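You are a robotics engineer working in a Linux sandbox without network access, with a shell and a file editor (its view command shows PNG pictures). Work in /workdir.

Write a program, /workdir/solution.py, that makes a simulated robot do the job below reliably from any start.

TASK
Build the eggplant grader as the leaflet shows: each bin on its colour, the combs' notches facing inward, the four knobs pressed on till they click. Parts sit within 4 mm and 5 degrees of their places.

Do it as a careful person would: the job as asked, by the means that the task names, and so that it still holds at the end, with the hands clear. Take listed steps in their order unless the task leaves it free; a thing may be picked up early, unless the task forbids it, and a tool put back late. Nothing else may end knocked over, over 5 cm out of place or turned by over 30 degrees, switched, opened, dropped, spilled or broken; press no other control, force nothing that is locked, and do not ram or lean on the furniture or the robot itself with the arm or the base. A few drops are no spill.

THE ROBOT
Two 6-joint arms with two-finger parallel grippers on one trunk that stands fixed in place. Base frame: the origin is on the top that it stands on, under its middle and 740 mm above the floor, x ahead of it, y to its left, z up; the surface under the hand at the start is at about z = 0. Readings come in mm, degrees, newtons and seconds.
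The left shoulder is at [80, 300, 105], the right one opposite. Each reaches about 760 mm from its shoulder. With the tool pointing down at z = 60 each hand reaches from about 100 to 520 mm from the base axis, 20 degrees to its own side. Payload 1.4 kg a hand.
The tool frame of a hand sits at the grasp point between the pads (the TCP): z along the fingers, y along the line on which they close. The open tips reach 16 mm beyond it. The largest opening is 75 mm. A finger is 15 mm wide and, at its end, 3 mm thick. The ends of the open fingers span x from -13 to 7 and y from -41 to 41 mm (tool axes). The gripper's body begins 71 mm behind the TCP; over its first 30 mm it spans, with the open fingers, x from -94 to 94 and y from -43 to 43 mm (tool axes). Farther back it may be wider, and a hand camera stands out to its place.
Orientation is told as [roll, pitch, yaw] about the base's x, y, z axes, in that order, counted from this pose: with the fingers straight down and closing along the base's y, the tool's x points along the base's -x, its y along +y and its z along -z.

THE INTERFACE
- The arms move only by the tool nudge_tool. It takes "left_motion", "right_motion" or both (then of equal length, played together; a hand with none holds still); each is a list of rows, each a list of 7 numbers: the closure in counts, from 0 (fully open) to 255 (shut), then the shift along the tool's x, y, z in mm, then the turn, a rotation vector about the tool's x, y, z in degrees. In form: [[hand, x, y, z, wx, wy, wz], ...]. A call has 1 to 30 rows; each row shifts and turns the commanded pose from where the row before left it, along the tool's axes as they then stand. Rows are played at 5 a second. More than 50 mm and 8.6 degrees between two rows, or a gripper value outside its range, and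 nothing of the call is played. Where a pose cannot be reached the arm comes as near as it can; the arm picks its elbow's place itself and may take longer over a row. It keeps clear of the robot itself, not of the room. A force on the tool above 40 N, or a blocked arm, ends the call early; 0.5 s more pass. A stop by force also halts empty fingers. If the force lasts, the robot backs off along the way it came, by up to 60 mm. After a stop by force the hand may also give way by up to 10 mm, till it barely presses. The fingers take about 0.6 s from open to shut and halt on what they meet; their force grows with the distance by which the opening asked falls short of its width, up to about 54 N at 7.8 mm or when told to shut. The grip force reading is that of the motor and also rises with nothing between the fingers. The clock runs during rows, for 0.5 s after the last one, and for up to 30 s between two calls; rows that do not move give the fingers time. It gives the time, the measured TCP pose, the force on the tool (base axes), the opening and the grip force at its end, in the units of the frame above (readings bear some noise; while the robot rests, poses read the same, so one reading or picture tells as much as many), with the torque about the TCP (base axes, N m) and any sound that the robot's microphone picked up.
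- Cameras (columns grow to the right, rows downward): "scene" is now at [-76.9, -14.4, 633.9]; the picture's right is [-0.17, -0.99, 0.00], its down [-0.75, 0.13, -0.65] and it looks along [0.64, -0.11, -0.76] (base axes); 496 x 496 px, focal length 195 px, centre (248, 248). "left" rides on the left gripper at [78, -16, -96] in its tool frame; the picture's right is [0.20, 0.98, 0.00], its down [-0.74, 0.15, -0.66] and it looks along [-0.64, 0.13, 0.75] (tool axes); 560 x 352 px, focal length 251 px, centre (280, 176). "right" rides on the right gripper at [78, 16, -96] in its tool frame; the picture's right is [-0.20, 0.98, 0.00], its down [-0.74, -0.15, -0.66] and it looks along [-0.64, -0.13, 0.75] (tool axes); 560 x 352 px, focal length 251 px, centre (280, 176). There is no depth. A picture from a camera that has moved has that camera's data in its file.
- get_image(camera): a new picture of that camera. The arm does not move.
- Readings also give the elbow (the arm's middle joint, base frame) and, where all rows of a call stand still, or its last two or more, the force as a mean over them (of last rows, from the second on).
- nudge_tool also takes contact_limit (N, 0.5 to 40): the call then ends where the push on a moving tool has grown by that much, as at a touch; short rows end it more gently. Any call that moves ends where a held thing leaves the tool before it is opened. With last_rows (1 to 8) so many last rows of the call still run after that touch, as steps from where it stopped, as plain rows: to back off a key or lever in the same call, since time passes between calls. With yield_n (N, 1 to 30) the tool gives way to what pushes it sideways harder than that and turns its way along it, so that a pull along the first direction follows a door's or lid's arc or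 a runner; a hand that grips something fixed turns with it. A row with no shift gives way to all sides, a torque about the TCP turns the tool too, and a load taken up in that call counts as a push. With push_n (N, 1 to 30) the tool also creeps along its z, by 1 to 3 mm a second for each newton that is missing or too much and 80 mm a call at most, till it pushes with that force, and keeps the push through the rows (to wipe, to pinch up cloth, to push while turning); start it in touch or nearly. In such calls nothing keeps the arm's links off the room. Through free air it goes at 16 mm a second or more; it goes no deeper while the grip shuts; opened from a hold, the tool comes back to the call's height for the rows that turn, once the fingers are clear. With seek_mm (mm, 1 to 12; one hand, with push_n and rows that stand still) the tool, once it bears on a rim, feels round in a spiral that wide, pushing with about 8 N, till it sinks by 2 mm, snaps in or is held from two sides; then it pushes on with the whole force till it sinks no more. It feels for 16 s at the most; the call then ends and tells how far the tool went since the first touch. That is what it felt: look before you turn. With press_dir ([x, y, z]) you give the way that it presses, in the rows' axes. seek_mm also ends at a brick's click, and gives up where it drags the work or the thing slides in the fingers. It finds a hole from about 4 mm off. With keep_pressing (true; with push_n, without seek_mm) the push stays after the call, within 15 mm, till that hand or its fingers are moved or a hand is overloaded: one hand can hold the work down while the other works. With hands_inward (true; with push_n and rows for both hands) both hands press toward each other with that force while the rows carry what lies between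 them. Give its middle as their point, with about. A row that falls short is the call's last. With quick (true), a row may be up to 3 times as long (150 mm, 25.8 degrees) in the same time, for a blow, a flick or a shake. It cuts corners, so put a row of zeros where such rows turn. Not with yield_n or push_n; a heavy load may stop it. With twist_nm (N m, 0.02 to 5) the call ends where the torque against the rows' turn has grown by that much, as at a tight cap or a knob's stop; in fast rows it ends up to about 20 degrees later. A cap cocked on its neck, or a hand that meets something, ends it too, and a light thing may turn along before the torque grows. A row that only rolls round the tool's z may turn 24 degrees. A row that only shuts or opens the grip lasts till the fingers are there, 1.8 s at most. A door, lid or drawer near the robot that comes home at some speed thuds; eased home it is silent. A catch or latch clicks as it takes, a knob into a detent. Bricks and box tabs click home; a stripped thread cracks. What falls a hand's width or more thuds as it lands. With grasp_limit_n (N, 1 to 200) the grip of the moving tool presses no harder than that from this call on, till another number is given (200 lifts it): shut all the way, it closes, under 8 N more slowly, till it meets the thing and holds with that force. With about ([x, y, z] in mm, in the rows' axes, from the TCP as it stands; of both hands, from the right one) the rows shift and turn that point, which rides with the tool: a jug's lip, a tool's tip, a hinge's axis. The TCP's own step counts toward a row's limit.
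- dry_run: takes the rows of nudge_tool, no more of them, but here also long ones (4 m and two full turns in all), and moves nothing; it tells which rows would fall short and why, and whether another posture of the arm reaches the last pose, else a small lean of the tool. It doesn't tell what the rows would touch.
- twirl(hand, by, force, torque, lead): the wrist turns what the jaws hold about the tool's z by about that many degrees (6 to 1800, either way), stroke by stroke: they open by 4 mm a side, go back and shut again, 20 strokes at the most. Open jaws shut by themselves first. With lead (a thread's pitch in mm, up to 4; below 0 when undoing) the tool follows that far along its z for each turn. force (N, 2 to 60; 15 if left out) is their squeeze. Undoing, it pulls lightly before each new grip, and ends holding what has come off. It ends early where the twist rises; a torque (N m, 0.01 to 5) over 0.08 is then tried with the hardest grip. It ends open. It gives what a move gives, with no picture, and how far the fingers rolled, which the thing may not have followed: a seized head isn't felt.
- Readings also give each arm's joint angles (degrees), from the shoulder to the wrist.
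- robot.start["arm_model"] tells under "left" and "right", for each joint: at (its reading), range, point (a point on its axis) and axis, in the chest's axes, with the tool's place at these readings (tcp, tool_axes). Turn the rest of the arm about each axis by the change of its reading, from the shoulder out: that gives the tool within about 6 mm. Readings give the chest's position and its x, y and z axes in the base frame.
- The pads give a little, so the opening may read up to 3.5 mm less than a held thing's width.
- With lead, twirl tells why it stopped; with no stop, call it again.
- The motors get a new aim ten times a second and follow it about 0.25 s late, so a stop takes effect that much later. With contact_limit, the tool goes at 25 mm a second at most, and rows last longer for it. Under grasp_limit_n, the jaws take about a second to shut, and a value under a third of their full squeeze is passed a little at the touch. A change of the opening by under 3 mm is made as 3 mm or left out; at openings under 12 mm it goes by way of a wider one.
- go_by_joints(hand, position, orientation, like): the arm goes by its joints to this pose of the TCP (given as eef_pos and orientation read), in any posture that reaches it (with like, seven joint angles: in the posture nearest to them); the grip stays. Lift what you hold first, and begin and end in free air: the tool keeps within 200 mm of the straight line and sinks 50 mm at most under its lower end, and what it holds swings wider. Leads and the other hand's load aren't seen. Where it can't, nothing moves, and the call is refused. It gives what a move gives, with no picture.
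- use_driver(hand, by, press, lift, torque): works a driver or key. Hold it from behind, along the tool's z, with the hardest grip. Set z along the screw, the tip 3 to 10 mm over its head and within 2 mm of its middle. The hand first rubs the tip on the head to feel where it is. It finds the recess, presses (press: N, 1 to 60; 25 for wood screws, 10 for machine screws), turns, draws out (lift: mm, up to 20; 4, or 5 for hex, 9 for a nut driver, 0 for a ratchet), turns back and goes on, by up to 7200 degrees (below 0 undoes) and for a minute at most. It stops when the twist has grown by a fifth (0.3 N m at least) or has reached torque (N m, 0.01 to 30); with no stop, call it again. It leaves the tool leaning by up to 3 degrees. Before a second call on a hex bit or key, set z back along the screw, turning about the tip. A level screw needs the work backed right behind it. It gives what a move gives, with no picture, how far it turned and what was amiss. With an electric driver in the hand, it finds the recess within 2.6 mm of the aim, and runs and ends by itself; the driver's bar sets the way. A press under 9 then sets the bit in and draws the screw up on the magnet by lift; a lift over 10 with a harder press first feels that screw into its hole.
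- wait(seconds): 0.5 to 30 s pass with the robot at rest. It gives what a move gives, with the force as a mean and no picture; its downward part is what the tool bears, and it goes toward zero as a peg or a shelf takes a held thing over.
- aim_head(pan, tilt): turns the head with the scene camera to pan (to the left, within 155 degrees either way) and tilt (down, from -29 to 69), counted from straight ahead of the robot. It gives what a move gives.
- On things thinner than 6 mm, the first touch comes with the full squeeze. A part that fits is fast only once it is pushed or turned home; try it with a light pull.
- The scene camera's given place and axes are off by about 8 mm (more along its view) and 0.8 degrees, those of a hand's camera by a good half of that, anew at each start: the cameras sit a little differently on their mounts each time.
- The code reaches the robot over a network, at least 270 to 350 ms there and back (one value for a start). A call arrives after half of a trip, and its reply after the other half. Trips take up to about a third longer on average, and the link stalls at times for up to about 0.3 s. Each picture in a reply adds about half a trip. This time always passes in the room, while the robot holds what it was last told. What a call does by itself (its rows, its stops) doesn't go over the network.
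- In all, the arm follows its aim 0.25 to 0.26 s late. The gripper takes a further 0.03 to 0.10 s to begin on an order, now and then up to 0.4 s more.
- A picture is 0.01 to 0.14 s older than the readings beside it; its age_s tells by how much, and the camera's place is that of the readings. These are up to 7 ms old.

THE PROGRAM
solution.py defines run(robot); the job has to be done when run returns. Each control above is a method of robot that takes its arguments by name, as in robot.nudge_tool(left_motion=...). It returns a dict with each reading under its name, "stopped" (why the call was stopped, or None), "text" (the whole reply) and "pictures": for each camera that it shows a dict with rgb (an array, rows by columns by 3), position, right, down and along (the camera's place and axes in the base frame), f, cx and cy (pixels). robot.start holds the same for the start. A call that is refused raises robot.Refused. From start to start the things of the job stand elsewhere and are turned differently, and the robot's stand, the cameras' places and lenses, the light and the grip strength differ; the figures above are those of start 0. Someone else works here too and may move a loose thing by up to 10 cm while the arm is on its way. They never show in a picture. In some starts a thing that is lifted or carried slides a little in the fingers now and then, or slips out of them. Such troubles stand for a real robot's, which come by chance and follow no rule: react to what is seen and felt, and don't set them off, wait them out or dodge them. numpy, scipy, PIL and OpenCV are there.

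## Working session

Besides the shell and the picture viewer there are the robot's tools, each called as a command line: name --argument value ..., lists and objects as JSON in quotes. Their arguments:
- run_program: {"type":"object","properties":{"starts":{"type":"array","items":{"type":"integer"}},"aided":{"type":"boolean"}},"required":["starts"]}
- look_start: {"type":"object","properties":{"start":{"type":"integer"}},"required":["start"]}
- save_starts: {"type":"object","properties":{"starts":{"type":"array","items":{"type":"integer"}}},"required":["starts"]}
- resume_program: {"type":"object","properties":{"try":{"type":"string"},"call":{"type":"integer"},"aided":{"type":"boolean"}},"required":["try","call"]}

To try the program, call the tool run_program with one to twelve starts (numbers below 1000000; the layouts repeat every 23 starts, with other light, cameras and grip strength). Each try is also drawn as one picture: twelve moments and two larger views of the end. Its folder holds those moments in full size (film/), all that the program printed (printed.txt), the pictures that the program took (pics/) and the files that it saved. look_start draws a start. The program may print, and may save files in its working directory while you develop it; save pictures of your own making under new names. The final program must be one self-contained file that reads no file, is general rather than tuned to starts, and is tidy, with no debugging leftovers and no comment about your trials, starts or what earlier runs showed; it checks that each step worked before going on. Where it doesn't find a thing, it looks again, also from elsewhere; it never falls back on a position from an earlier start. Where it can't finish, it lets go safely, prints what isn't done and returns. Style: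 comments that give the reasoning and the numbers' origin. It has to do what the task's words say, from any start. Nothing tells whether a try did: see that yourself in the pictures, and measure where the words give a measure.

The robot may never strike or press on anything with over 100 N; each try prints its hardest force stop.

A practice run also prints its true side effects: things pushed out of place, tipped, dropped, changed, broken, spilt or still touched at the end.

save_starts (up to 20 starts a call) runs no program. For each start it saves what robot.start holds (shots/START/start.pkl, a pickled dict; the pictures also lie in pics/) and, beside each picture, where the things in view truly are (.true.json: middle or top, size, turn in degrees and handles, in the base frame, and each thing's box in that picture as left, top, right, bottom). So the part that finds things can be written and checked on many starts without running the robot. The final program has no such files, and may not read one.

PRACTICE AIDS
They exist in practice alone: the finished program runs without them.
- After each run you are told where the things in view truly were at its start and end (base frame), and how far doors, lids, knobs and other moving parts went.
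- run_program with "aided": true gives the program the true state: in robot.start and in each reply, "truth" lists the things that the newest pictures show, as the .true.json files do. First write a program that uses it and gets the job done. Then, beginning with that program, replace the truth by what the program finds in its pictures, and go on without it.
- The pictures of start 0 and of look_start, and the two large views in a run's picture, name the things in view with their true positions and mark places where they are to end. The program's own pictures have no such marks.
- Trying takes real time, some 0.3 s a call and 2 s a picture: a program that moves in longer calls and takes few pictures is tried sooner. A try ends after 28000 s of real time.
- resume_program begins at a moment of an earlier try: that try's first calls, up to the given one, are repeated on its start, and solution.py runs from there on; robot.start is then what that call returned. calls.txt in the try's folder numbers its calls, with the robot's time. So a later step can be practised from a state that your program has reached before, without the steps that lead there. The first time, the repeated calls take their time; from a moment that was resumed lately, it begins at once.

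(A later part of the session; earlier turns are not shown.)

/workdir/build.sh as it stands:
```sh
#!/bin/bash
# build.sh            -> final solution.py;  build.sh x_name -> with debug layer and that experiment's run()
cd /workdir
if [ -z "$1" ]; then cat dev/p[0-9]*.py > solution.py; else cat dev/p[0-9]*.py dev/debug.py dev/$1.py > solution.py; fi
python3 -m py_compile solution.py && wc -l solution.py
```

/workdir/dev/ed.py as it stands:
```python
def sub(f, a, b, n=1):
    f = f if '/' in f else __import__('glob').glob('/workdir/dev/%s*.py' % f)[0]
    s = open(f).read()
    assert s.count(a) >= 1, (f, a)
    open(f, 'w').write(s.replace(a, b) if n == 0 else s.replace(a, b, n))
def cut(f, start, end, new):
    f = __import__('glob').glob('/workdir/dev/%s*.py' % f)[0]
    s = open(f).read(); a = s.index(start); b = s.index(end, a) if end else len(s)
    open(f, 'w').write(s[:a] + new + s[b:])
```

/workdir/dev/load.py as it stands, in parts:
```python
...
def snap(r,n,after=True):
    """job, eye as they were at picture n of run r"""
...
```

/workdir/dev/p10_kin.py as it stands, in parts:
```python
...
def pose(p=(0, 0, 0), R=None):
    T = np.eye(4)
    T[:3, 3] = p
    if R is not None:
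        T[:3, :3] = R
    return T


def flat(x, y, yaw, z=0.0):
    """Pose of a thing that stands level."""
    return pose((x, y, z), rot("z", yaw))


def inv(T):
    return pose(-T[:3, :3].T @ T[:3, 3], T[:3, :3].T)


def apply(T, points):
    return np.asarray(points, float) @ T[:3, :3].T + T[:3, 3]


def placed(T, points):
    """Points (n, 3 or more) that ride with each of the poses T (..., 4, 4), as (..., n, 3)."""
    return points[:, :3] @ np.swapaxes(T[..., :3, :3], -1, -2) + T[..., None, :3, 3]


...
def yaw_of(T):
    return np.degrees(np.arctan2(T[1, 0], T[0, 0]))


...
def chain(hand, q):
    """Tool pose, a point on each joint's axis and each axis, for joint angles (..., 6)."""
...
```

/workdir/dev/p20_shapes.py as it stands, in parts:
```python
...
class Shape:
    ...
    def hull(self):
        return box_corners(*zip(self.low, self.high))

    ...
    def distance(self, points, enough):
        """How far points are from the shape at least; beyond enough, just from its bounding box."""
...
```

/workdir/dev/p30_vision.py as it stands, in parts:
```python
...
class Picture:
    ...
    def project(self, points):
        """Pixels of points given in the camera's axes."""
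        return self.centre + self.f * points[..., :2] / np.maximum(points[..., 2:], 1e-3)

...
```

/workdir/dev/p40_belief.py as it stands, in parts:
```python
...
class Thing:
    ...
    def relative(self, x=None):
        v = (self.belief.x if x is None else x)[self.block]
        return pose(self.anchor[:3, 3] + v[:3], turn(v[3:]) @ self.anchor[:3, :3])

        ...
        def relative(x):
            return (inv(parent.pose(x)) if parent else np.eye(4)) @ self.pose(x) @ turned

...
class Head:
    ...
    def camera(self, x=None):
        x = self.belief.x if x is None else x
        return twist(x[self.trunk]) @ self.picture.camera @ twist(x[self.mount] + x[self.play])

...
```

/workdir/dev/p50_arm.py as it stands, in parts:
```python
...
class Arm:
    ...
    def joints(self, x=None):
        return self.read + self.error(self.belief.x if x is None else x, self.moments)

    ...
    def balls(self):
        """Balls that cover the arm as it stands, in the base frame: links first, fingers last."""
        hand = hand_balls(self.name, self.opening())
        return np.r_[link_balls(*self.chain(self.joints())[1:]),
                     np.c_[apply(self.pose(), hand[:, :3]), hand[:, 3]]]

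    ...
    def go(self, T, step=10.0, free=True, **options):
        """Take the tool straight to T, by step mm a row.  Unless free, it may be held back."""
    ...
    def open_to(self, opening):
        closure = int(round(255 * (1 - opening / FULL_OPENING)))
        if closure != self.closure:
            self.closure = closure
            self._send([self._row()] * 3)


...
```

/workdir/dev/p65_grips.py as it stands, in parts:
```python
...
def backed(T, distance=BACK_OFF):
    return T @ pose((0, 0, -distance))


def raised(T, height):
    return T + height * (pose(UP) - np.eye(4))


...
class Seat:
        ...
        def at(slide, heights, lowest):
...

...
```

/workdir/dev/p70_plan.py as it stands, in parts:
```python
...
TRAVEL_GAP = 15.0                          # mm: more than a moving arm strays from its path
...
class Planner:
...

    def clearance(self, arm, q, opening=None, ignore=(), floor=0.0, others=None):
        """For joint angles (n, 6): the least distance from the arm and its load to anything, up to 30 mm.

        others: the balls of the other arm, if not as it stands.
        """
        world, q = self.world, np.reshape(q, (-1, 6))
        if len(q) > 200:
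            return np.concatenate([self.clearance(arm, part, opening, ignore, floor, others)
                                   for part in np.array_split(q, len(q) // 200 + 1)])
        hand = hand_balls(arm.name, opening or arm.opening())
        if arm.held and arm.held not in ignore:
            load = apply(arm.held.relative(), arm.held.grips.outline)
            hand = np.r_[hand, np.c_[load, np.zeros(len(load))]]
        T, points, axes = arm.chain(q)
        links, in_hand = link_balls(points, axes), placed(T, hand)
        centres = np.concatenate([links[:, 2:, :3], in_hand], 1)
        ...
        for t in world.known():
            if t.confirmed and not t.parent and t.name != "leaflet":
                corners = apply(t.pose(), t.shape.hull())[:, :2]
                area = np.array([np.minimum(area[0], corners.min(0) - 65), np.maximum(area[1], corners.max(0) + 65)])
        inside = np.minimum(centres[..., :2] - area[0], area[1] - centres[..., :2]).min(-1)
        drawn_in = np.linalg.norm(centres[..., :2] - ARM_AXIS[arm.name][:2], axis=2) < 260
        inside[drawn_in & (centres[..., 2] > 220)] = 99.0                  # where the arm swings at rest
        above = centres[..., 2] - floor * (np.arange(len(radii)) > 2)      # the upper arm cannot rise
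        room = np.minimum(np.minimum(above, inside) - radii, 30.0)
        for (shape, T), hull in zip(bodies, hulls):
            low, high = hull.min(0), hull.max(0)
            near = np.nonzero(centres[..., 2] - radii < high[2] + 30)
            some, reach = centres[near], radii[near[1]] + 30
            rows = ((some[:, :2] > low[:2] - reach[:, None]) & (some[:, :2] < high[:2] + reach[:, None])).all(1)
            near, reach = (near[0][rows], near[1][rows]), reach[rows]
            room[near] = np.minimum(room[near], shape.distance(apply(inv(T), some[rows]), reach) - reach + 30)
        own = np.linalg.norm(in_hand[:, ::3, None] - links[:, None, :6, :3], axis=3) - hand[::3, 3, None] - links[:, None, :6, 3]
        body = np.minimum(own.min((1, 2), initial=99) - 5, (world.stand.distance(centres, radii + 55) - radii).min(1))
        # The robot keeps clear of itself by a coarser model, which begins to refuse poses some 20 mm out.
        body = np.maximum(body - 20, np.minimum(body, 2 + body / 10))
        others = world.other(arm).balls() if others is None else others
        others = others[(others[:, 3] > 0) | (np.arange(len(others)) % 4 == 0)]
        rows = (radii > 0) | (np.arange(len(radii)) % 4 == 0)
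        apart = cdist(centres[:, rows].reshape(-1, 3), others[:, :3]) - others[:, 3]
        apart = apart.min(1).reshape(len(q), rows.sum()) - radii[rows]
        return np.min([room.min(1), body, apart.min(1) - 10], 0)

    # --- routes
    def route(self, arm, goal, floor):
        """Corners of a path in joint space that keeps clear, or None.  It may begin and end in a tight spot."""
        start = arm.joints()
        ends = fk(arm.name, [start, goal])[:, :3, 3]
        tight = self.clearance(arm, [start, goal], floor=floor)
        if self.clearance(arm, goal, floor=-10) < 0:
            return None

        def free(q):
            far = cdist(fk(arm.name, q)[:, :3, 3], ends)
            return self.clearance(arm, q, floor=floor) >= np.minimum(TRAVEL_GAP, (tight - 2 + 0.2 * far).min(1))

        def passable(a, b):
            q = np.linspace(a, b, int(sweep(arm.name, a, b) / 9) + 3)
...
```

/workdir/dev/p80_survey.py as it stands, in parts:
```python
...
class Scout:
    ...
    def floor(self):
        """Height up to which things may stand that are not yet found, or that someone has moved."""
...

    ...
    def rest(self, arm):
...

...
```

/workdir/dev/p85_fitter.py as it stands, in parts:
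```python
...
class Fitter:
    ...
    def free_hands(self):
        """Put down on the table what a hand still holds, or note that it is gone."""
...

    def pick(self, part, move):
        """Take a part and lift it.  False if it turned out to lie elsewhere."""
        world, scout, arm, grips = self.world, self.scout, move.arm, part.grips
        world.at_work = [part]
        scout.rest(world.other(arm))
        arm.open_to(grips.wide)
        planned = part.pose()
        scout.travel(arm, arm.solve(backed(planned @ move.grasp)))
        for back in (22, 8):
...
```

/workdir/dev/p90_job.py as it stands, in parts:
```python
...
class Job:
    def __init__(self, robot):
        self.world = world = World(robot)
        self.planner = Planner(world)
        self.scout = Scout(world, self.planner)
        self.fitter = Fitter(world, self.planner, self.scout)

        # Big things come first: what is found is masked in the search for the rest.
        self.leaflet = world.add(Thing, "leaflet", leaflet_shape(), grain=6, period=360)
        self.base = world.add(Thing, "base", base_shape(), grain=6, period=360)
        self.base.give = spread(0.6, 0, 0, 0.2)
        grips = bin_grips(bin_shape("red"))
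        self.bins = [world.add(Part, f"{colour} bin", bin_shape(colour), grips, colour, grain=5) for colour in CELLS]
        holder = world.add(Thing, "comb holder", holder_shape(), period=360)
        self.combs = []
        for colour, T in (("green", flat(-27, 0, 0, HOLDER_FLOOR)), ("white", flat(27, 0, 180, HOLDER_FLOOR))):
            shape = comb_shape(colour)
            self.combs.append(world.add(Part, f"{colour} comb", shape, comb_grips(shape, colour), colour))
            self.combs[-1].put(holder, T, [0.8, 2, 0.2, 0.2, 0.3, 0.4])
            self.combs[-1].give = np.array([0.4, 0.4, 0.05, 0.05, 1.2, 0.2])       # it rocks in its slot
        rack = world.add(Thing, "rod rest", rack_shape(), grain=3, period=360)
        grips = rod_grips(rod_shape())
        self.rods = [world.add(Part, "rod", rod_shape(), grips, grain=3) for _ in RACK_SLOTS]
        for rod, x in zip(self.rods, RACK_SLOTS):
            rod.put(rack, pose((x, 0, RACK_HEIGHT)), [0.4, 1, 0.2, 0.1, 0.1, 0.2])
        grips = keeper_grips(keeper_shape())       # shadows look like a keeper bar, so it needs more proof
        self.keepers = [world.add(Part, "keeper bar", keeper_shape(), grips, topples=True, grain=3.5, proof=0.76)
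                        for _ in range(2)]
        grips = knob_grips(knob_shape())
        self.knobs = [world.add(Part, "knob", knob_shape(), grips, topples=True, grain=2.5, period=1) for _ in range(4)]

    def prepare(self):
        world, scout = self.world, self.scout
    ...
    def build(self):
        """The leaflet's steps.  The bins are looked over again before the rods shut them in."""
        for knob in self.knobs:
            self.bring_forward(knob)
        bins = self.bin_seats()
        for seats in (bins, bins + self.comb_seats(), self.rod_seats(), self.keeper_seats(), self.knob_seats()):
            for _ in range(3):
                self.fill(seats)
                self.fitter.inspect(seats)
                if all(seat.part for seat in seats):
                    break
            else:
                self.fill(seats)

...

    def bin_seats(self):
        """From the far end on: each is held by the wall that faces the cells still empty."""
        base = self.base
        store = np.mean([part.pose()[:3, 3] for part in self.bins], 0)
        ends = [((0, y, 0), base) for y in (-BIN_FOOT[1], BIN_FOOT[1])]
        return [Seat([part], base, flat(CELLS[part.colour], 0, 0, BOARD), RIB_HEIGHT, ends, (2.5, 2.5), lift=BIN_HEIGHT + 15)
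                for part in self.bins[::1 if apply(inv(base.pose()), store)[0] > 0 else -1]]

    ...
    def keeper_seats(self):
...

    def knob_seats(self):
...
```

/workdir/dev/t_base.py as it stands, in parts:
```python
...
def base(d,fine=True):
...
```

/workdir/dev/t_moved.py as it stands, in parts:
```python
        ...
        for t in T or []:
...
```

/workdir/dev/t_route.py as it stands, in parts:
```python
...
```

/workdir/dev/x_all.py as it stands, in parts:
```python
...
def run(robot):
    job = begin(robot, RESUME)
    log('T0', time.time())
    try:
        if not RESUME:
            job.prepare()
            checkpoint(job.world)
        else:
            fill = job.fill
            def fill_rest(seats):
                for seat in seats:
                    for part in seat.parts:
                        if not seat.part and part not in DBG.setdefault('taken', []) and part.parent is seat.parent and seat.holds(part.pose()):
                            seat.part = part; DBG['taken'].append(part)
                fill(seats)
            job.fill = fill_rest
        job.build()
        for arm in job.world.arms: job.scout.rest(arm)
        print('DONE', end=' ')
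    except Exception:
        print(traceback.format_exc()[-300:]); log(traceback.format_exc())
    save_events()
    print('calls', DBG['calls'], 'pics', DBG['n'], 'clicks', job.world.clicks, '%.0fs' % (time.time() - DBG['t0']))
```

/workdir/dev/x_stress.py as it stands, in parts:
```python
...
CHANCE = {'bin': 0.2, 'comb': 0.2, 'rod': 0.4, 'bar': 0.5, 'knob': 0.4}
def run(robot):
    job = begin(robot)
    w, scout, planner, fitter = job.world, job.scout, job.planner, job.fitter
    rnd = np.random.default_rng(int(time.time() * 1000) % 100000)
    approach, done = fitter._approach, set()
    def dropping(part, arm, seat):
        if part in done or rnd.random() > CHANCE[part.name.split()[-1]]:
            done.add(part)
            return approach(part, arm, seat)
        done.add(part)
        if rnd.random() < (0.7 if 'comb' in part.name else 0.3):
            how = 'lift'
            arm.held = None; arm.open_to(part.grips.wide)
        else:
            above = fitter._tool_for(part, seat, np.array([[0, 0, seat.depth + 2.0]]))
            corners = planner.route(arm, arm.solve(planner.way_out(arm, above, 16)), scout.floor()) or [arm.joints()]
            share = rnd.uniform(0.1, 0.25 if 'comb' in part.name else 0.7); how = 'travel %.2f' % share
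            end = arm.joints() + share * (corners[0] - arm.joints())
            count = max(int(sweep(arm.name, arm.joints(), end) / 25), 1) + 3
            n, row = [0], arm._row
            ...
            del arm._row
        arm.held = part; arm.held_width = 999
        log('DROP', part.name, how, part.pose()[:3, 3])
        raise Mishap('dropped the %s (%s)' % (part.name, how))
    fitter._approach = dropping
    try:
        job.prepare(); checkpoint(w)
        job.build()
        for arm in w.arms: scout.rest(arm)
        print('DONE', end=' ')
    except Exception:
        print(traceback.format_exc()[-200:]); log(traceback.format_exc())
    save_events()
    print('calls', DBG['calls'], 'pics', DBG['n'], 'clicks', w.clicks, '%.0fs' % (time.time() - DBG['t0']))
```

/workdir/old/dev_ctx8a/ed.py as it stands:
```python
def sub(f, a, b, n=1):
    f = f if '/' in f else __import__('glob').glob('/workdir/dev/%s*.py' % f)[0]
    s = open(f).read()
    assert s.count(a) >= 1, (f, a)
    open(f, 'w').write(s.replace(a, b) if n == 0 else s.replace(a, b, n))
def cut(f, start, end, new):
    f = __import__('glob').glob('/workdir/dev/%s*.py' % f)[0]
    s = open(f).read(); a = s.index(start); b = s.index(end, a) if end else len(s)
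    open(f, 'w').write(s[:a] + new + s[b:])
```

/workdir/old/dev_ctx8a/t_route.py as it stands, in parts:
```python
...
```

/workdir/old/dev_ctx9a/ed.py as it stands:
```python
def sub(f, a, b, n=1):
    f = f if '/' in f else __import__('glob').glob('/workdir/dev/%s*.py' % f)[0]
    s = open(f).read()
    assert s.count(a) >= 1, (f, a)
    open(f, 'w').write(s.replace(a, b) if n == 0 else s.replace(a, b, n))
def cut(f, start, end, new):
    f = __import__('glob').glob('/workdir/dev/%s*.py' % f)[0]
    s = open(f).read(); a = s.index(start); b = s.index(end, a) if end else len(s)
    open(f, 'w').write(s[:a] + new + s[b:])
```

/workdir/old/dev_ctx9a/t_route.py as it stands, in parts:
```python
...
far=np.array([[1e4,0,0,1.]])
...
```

View /workdir/v/a.png

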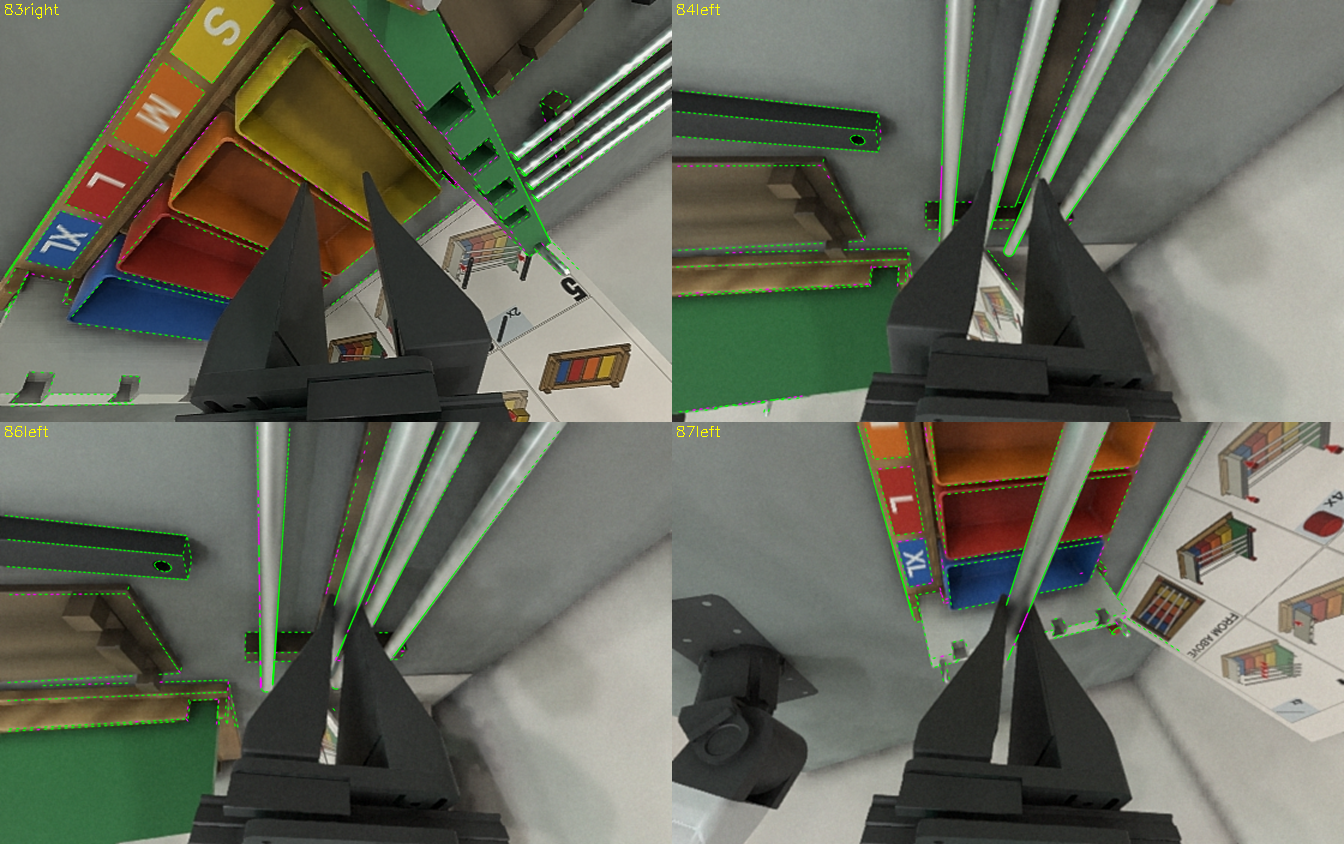

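```bash
cd /workdir && cat > dev/t_leaf.py <<'EOF'
exec(open('/workdir/dev/load.py').read())
for d in sorted(sum([glob.glob('/workdir/runs/%03d_start*'%int(r)) for r in sys.argv[1:]],[])):
    fs=sorted(glob.glob(d+'/snap/[0-9][0-9][0-9].pkl'));L=[];B=None
    for f in fs:
        s=pickle.load(open(f,'rb'));T=s['truth'];T=T.get('things') if isinstance(T,dict) else T
        for t in T or []:
            if t['name']=='grader leaflet':
                v=tuple(t['centre'][:2])+(t['yaw'],)
                if not L or L[-1][1]!=v: L.append((int(f[-7:-4]),v))
            if t['name']=='grader base' and B is None: B=t
    out=[]
    for n in (20,80,min(140,len(fs))):
        if n>len(fs) or not L: continue
        j,eye=snap(d,n);mine=inv(j.base.pose())@j.leaflet.pose()
        true=inv(flat(*B['centre'][:2],B['yaw']))@flat(*L[0][1][:2],L[0][1][2]+90)@pose((-96.5,0,0))
        e=inv(true)@mine;out.append('%s %.1f'%(e[:2,3].round(),yaw_of(e)))
    print(d.split('/')[-1],' | '.join(out),L[1:] and L)
EOF
OMP_NUM_THREADS=1 python3 dev/t_leaf.py 25 26
```

```text
025_start2 [ 4. -3.] -0.3 | [ 4. -1.] -0.1 | [ 4. -0.] -0.2 [(46, (640.0, -166.0, -90.0)), (49, (638.0, -162.0, -90.0))]
025_start3  []
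025_start4 [ 4. -2.] 0.4 | [ 1. -1.] 1.2 | [ 2. -1.] 1.0 []
025_start5 [ 3. -1.] -1.0 | [10. -5.] -0.0 | [ 9. -6.] 0.3 []
025_start6 [ 5. -3.] -0.8 | [ 7. -4.] -0.2 | [ 6. -4.] 0.0 []
025_start7 [ 4. -1.] 0.6 | [ 9. -2.] 0.7 | [ 7. -3.] 0.6 []
025_start8  []
025_start9 [8. 3.] 0.6 | [9. 5.] 0.6 | [8. 4.] 0.4 []
026_start10  []
026_start11  []
026_start12 [ 8. -2.] -0.1 | [ 9. -3.] 0.7 | [ 9. -3.] 0.8 []
026_start13  []
026_start14 [7. 1.] -0.3 | [5. 3.] 0.4 | [5. 3.] 0.4 []
026_start15 [6. 1.] 0.3 | [4. 3.] 1.0 | [4. 4.] 0.9 []
026_start16 [ 5. -3.] 0.9 | [ 8. -1.] 0.5 | [ 8. -0.] 0.5 [(13, (633.0, -148.0, -91.0)), (125, (634.0, -161.0, -89.0))]
026_start17  []
026_start18  []
026_start19 [ 3. -2.] -0.3 | [ 3. -1.] -0.0 | [3. 0.] -0.1 []
026_start20 [3. 0.] -1.5 | [ 6. -1.] -1.8 | [ 6. -1.] -1.7 []
026_start21  []
```

```bash
cd /workdir && cat > /tmp/t.py <<'EOF'
exec(open('/workdir/dev/load.py').read())
ims=[]
for n in (25,57,74,76,83,87,89,99,112,120):
    j,eye=snap('26_16',n);T=inv(eye.camera())@j.leaflet.pose()
    u,y=np.mgrid[150:0:-1.,230:-230:-1.]
    P=apply(T,np.stack([0.5*u,y,0.866*u],-1).reshape(-1,3));px=eye.picture.project(P).reshape(u.shape+(2,)).astype(np.float32);px[(P[:,2]<10).reshape(u.shape)]=-9
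    s=pickle.load(open('/workdir/runs/026_start16/snap/%03d.pkl'%n,'rb'))
    im=cv2.remap(np.ascontiguousarray(s['pic']['rgb']),px[...,0],px[...,1],cv2.INTER_LINEAR)
    for x in (20,125,230,335,440): im[::4,x]=(255,0,255)
    cv2.putText(im,'%d'%n,(2,12),0,.5,(255,255,0));ims.append(im)
cv2.imwrite('/workdir/v/a.png',np.hstack([np.vstack(ims[:5]),np.vstack(ims[5:])])[...,::-1])
EOF
OMP_NUM_THREADS=1 python3 /tmp/t.py
```

```text
(no output)
```

View /workdir/v/a.png

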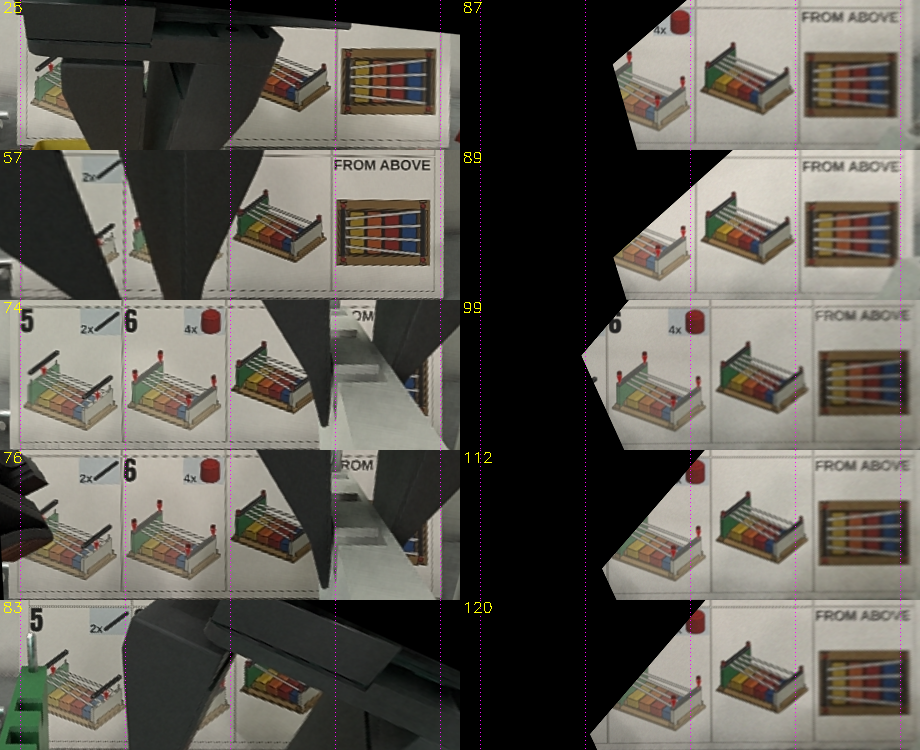

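```bash
cd /workdir && cat > /tmp/t.py <<'EOF'
exec(open('/workdir/dev/load.py').read())
for n,n2 in ((86,87),(98,99)):
    j,eye=snap('26_16',n2);goal=j.world.arms[0].joints()
    j,eye=snap('26_16',n);w=j.world;a=w.arms[0];P=j.planner
    fl=j.scout.floor();print('floor',fl,'held',a.held and a.held.name,'tight',P.clearance(a,[a.joints(),goal],floor=fl),'no floor',P.clearance(a,[a.joints(),goal],floor=-50),'w/o leaflet',P.clearance(a,[a.joints(),goal],floor=fl,ignore=[j.leaflet]))
    L=j.leaflet
    for k in range(6):
        r=P.route(a,goal,fl);q=np.concatenate([np.linspace(u,v,40) for u,v in zip([a.joints()]+r,r)])
        pts=placed(a.chain(q)[0],apply(a.held.relative(),a.held.grips.outline));d=L.shape.distance(apply(inv(L.pose()),pts),60).min(1)
        i=d.argmin();print(len(r),'min to leaflet %.1f at %d'%(d.min(),i),'start %.1f'%d[0],'clear min %.1f'%P.clearance(a,q,floor=fl).min())
EOF
OMP_NUM_THREADS=1 python3 /tmp/t.py; grep -n "def distance" -A16 dev/p20_shapes.py
```

```text
floor 35.0 held rod tight [ 1.39 27.25] no floor [23.57 27.25] w/o leaflet [ 1.39 27.25]
2 min to leaflet 27.1 at 0 start 27.1 clear min 1.4
3 min to leaflet 27.1 at 0 start 27.1 clear min 1.4
2 min to leaflet 27.1 at 0 start 27.1 clear min 1.4
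2 min to leaflet 26.8 at 4 start 27.1 clear min 1.4
2 min to leaflet 27.1 at 0 start 27.1 clear min 1.4
2 min to leaflet 27.1 at 0 start 27.1 clear min 1.4
floor 35.0 held rod tight [-0.53 28.08] no floor [22.44 28.08] w/o leaflet [-0.53 28.08]
2 min to leaflet 5.8 at 3 start 24.9 clear min -0.5
2 min to leaflet 9.6 at 4 start 24.9 clear min -0.5
2 min to leaflet 9.7 at 3 start 24.9 clear min -0.5
2 min to leaflet 6.8 at 3 start 24.9 clear min -0.5
2 min to leaflet 5.1 at 2 start 24.9 clear min -0.5
2 min to leaflet 4.4 at 3 start 24.9 clear min -0.5
124:    def distance(self, points, enough):
125-        """How far points are from the shape at least; beyond enough, just from its bounding box."""
126-        far = np.linalg.norm(np.maximum(np.maximum(self.low - points, points - self.high), 0), axis=-1)
127-        near = far < enough
128-        if near.any():
129-            planes = self.planes.reshape(-1, 4).astype(np.float32)
130-            heights = points[near].astype(np.float32) @ planes[:, :3].T + planes[:, 3]
131-            exact = heights.reshape(len(heights), -1, MAX_PLANES).max(2).min(1)
132-            far[near] = np.where(far[near] > 0, np.maximum(far[near], exact), exact)
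133-        return far
134-
135-
136-def cast(bodies, rays):
137-    """First hit of rays from the origin on bodies [(shape, pose)].
138-
139-    Gives the ray parameter, the paint, the face's normal and the body's number (-1: none).
140-    """
```

```bash
cd /workdir && cat > /tmp/e3.py <<'EOF'
exec(open('/workdir/dev/ed.py').read())
sub('p70','''    def clearance(self, arm, q, opening=None, ignore=(), floor=0.0, others=None):
        """For joint angles (n, 6): the least distance from the arm and its load to anything, up to 30 mm.

        others: the balls of the other arm, if not as it stands.
        """''','''    def clearance(self, arm, q, *args, **options):
        return self.gaps(arm, q, *args, **options).min(1)

    def gaps(self, arm, q, opening=None, ignore=(), floor=0.0, others=None):
        """For joint angles (n, 6): how far the arm and its load are from each obstacle, up to 30 mm.

        others: the balls of the other arm, if not as it stands.
        """''')
sub('p70','''            return np.concatenate([self.clearance(arm, part, opening''','''            return np.concatenate([self.gaps(arm, part, opening''')
sub('p70','''        room = np.minimum(np.minimum(above, inside) - radii, 30.0)
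''','''        gaps = [(above - radii).min(1), (inside - radii).min(1)]
''')
sub('p70','''            near, reach = (near[0][rows], near[1][rows]), reach[rows]
            room[near] = np.minimum(room[near], shape.distance(apply(inv(T), some[rows]), reach) - reach + 30)
''','''            gaps.append(np.full(len(q), 30.0))
            np.minimum.at(gaps[-1], near[0][rows], shape.distance(apply(inv(T), some[rows]), reach[rows]) - reach[rows] + 30)
''')
sub('p70','''        return np.min([room.min(1), body, apart.min(1) - 10], 0)
''','''        return np.minimum(np.stack(gaps + [body, apart.min(1) - 10], 1), 30.0)
''')
sub('p70','''        tight = self.clearance(arm, [start, goal], floor=floor)
''','''        tight = np.minimum(self.gaps(arm, [start, goal], floor=floor) - 2, TRAVEL_GAP / 2)
''')
sub('p70','''            return self.clearance(arm, q, floor=floor) >= np.minimum(TRAVEL_GAP, (tight - 2 + 0.2 * far).min(1))
''','''            return self.gaps(arm, q, floor=floor) >= np.minimum(TRAVEL_GAP, (tight + 0.2 * far[..., None]).min(1))
''')
EOF
python3 /tmp/e3.py; python3 -c "import numpy; print(numpy.__version__)"; OMP_NUM_THREADS=1 python3 /tmp/t.py;  (OMP_NUM_THREADS=1 timeout 500 python3 dev/t_route.py 0 1 2 3 4 5 6 7 & OMP_NUM_THREADS=1 timeout 500 python3 dev/t_route.py 8 9 10 11 12 13 14 15; wait)
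```

```text
2.3.5
floor 35.0 held rod tight [ 1.39 27.25] no floor [23.57 27.25] w/o leaflet [ 1.39 27.25]
2 min to leaflet 27.1 at 0 start 27.1 clear min 1.4
3 min to leaflet 27.1 at 0 start 27.1 clear min 1.4
2 min to leaflet 27.1 at 0 start 27.1 clear min 1.4
2 min to leaflet 26.8 at 4 start 27.1 clear min 1.4
2 min to leaflet 27.1 at 0 start 27.1 clear min 1.4
2 min to leaflet 27.1 at 0 start 27.1 clear min 1.4
floor 35.0 held rod tight [-0.53 28.08] no floor [22.44 28.08] w/o leaflet [-0.53 28.08]
3 min to leaflet 24.9 at 0 start 24.9 clear min -0.5
3 min to leaflet 24.9 at 0 start 24.9 clear min -0.5
2 min to leaflet 12.9 at 3 start 24.9 clear min -0.5
3 min to leaflet 14.7 at 7 start 24.9 clear min -0.5
3 min to leaflet 24.9 at 0 start 24.9 clear min -0.5
3 min to leaflet 20.2 at 12 start 24.9 clear min -0.5
8 47s keeperb via5.9
0 58s keeperb via6.7; knob 5.2
9 68s greenco via6.6; keeperb via7.1
1 60s keeperb via5.9
10 65s early [510. -23.]->[110. -65.] 2.5; keeperb via5.9
2 66s keeperb via5.9
11 46s 
3 62s early [ 507. -175.]->[ 368. -456.] 0.6; keeperb via6.2
12 65s rod 6.8; keeperb via5.9
4 53s keeperb via5.8
13 54s keeperb via6.1
5 56s keeperb via5.9
14 54s keeperb via5.9
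6 59s keeperb via5.9
15 58s keeperb via6.1
7 59s whiteco via4.9; keeperb via5.9
```

```bash
cd /workdir && awk -F'[][ ]' '$2>=222 && $2<=241' runs/026_start16/log.txt | sed -E 's/ +/ /g; s/\[ /[/g; s/ \]/]/g; s/ [0-9]+s\]/]/; s/True //' | grep -E "route|look" | cut -c1-60; cat > /tmp/t.py <<'EOF'
exec(open('/workdir/dev/load.py').read())
ims=[]
for n in (76,77,78,79,80,81,82,83,84,88):
    j,eye=snap('26_16',n);T=inv(eye.camera())@j.leaflet.pose();w=j.world
    print(n,[(a.name,a.pose()[:3,3].round(),'%.0f'%(j.leaflet.shape.distance(apply(inv(j.leaflet.pose()),a.balls()[:,:3]),200)-a.balls()[:,3]).min()) for a in w.arms])
    u,y=np.mgrid[150:0:-1.,230:-230:-1.]
    P=apply(T,np.stack([0.5*u,y,0.866*u],-1).reshape(-1,3));px=eye.picture.project(P).reshape(u.shape+(2,)).astype(np.float32);px[(P[:,2]<10).reshape(u.shape)]=-9
    s=pickle.load(open('/workdir/runs/026_start16/snap/%03d.pkl'%n,'rb'))
    im=cv2.remap(np.ascontiguousarray(s['pic']['rgb']),px[...,0],px[...,1],cv2.INTER_LINEAR)
    for x in (20,125,230,335,440): im[::4,x]=(255,0,255)
    cv2.putText(im,'%d'%n,(2,12),0,.5,(255,255,0));ims.append(im)
cv2.imwrite('/workdir/v/a.png',np.hstack([np.vstack(ims[:5]),np.vstack(ims[5:])])[...,::-1])
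EOF
OMP_NUM_THREADS=1 python3 /tmp/t.py
```

```text
[222 p76] look right leaflet base orangeb redbin bluebin whi
[223 p77] look left base yellowb orangeb redbin bluebin whit
[225 p78] look left base yellowb orangeb redbin bluebin whit
[227 p79] look left leaflet base yellowb orangeb redbin blue
[230 p80] look left leaflet base yellowb orangeb redbin blue
[235 p81] look right leaflet base orangeb redbin bluebin whi
[236 p82] look left leaflet base yellowb orangeb redbin blue
[237 p82] route left 2 [290.6 300. 264.3]
[239 p82] route right 1 [304.5 -20.4 110.6]
[241 p83] look right leaflet base yellowb orangeb redbin blu
[241 p83] route right 1 [290.6 -300. 264.3]
76 [('left', array([ 263., -123.,  101.]), '167'), ('right', array([ 341., -241.,  111.]), '179')]
77 [('left', array([ 263., -123.,  101.]), '167'), ('right', array([ 342., -241.,  111.]), '179')]
78 [('left', array([ 263., -123.,  102.]), '167'), ('right', array([ 342., -242.,  106.]), '180')]
79 [('left', array([ 263., -123.,  102.]), '168'), ('right', array([ 342., -243.,  100.]), '179')]
80 [('left', array([ 262., -123.,  102.]), '168'), ('right', array([ 341., -243.,   90.]), '176')]
81 [('left', array([ 262., -124.,  101.]), '168'), ('right', array([ 329., -243.,  106.]), '177')]
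82 [('left', array([ 262., -124.,  102.]), '168'), ('right', array([ 329., -243.,  106.]), '177')]
83 [('left', array([285., 301., 268.]), '332'), ('right', array([306., -21., 112.]), '175')]
84 [('left', array([523., 241.,  70.]), '102'), ('right', array([ 290., -301.,  265.]), '227')]
88 [('left', array([ 282., -103.,  170.]), '232'), ('right', array([ 249., -309.,  112.]), '216')]
```

View /workdir/v/a.png

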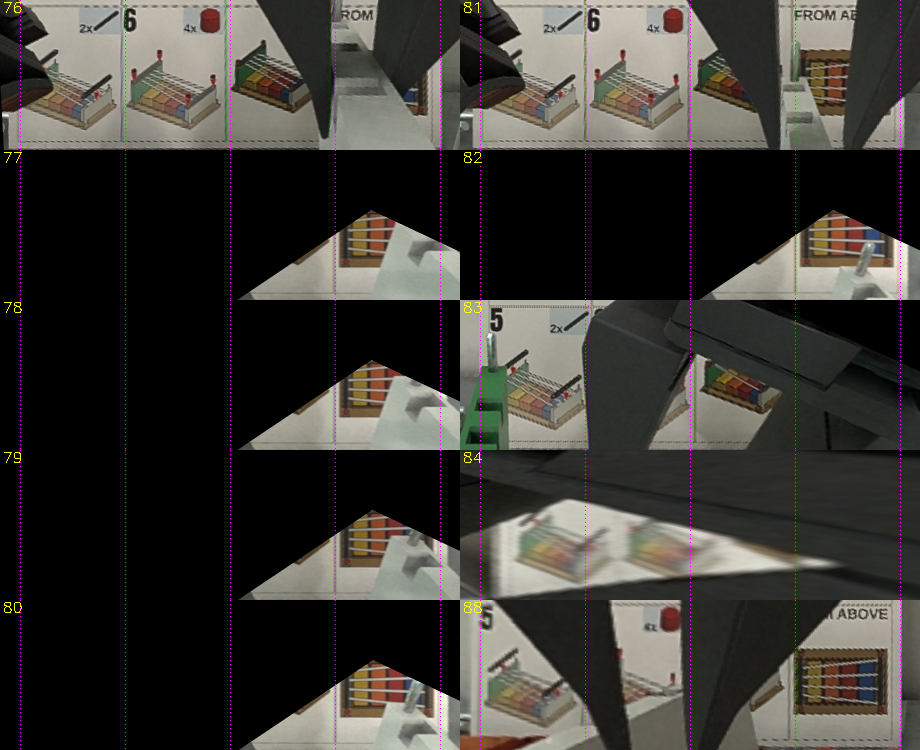

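```bash
cd /workdir && cat > /tmp/e4.py <<'EOF'
exec(open('/workdir/dev/ed.py').read())
sub('p90','''topples=True, grain=2.5, period=1) for _ in range(4)]
''','''topples=True, grain=2.5, period=1) for _ in range(4)]
        self.seats = set()                         # those of the steps begun so far
''')
sub('p90','''self.keeper_seats(), self.knob_seats()):
            for _ in range(3):
''','''self.keeper_seats(), self.knob_seats()):
            self.seats.update(seats)
            for _ in range(3):
''')
sub('p90','''    def bin_seats(self):''','''    def leave(self):
        """End with the hands empty and drawn in, whatever has gone before."""
        for _ in range(3):
            with suppress(Mishap):
                self.fitter.free_hands()
        for arm in self.world.arms:
            with suppress(Mishap):
                if arm.held:
                    self.fitter.lower_and_let_go(arm)
                self.scout.rest(arm)

    def left_over(self):
        seated = [seat.part for seat in self.seats]
        return [part.name for part in self.world.things if isinstance(part, Part) and part not in seated]

    def bin_seats(self):''')
open('/workdir/dev/p90_job.py','a').write('''

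def run(robot):
    job = Job(robot)
    try:
        job.prepare()
        job.build()
    except Mishap as mishap:
        print(f"giving up: {mishap}")
    job.leave()
    print("not built in: " + ", ".join(job.left_over()) if job.left_over() else "the grader is built")
''')
sub('p85','''    def pick(self, part, move):''','''    def lower_and_let_go(self, arm):
        """The last resort for a held part: straight down till it touches something."""
        part = arm.held
        height = apply(part.pose(), part.shape.hull())[:, 2].min()
        arm.go(raised(arm.pose(), -height), step=5, free=False, contact_limit=6)
        arm.held, arm.lift = None, 0.0
        arm.open_to(part.grips.wide)
        arm.go(backed(arm.pose()), step=6, free=False)

    def pick(self, part, move):''')
for f in ('x_all','x_stress'):
    s=open('/workdir/dev/%s.py'%f).read()
    s=s.replace("for arm in job.world.arms: job.scout.rest(arm)","job.leave()").replace("for arm in w.arms: scout.rest(arm)","job.leave()").replace("print('DONE', end=' ')","print('DONE', job.left_over(), end=' ')")
    open('/workdir/dev/%s.py'%f,'w').write(s)
EOF
python3 /tmp/e4.py; ./build.sh x_stress; cat dev/t_sim.py
OMP_NUM_THREADS=1 timeout 570 python3 dev/t_sim.py x_all 10 2>&1 | tail -5
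```

```text
3140 solution.py
# python3 dev/t_sim.py x_name start : run that experiment on the offline stand-in, in /tmp/sim/START
import glob,pickle,json,sys,os,shutil
for f in sorted(glob.glob('/workdir/dev/p[0-9]*.py')): exec(compile(open(f).read(),f,'exec'))
import time
class Fake:
    def __init__(s,n): s.start=pickle.load(open(f'/workdir/shots/{n}/start.pkl','rb'))
exec('def truth'+open('/workdir/dev/load.py').read().split('def truth')[1])
exec(compile(open('/workdir/dev/sim.py').read(),'sim.py','exec'))
n=int(sys.argv[2]);d=f'/tmp/sim/{n}';shutil.rmtree(d,ignore_errors=True);os.makedirs(d);os.chdir(d)
sim=Sim(n)
for f in ('debug',sys.argv[1]): exec(compile(open(f'/workdir/dev/{f}.py').read(),f,'exec'))
run(sim)
for t in sim.w.things[2:]:
    T=inv(sim.j.base.pose())@t.pose()
    if hasattr(t,'grips') and np.abs(T[:2,3]).max()<160: print(t.name,T[:3,3],'%.1f'%yaw_of(T),end='; ')
the white comb is not in its place
DONE [] calls 683 pics 236 clicks 4 234s
yellow bin [-90.9  -0.1  12.1] -0.0; orange bin [-30.5   0.2  12.1] -0.1; red bin [30.2  1.1 12.1] 0.1; blue bin [91.5 -0.  12.1] -0.2; green comb [-140.8   -2.3    8.1] 0.0; white comb [139.1  -1.6   9.1] -179.9; rod [-3.3 19.5 94.5] 91.1; rod [  0.2 -62.5  94.4] 83.4; rod [-1.8 59.  93.7] 94.0; rod [  0.1 -22.   94.2] 89.0; keeper bar [-140.2   -0.7  113.6] -0.1; keeper bar [138.9  -1.   90.3] 0.2; knob [-140.5  -95.   129.1] -112.7; knob [138.5  93.7 103.4] 143.6; knob [-139.5   94.   126.2] -79.5; knob [139.1 -95.3 104.8] -36.9; 
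```

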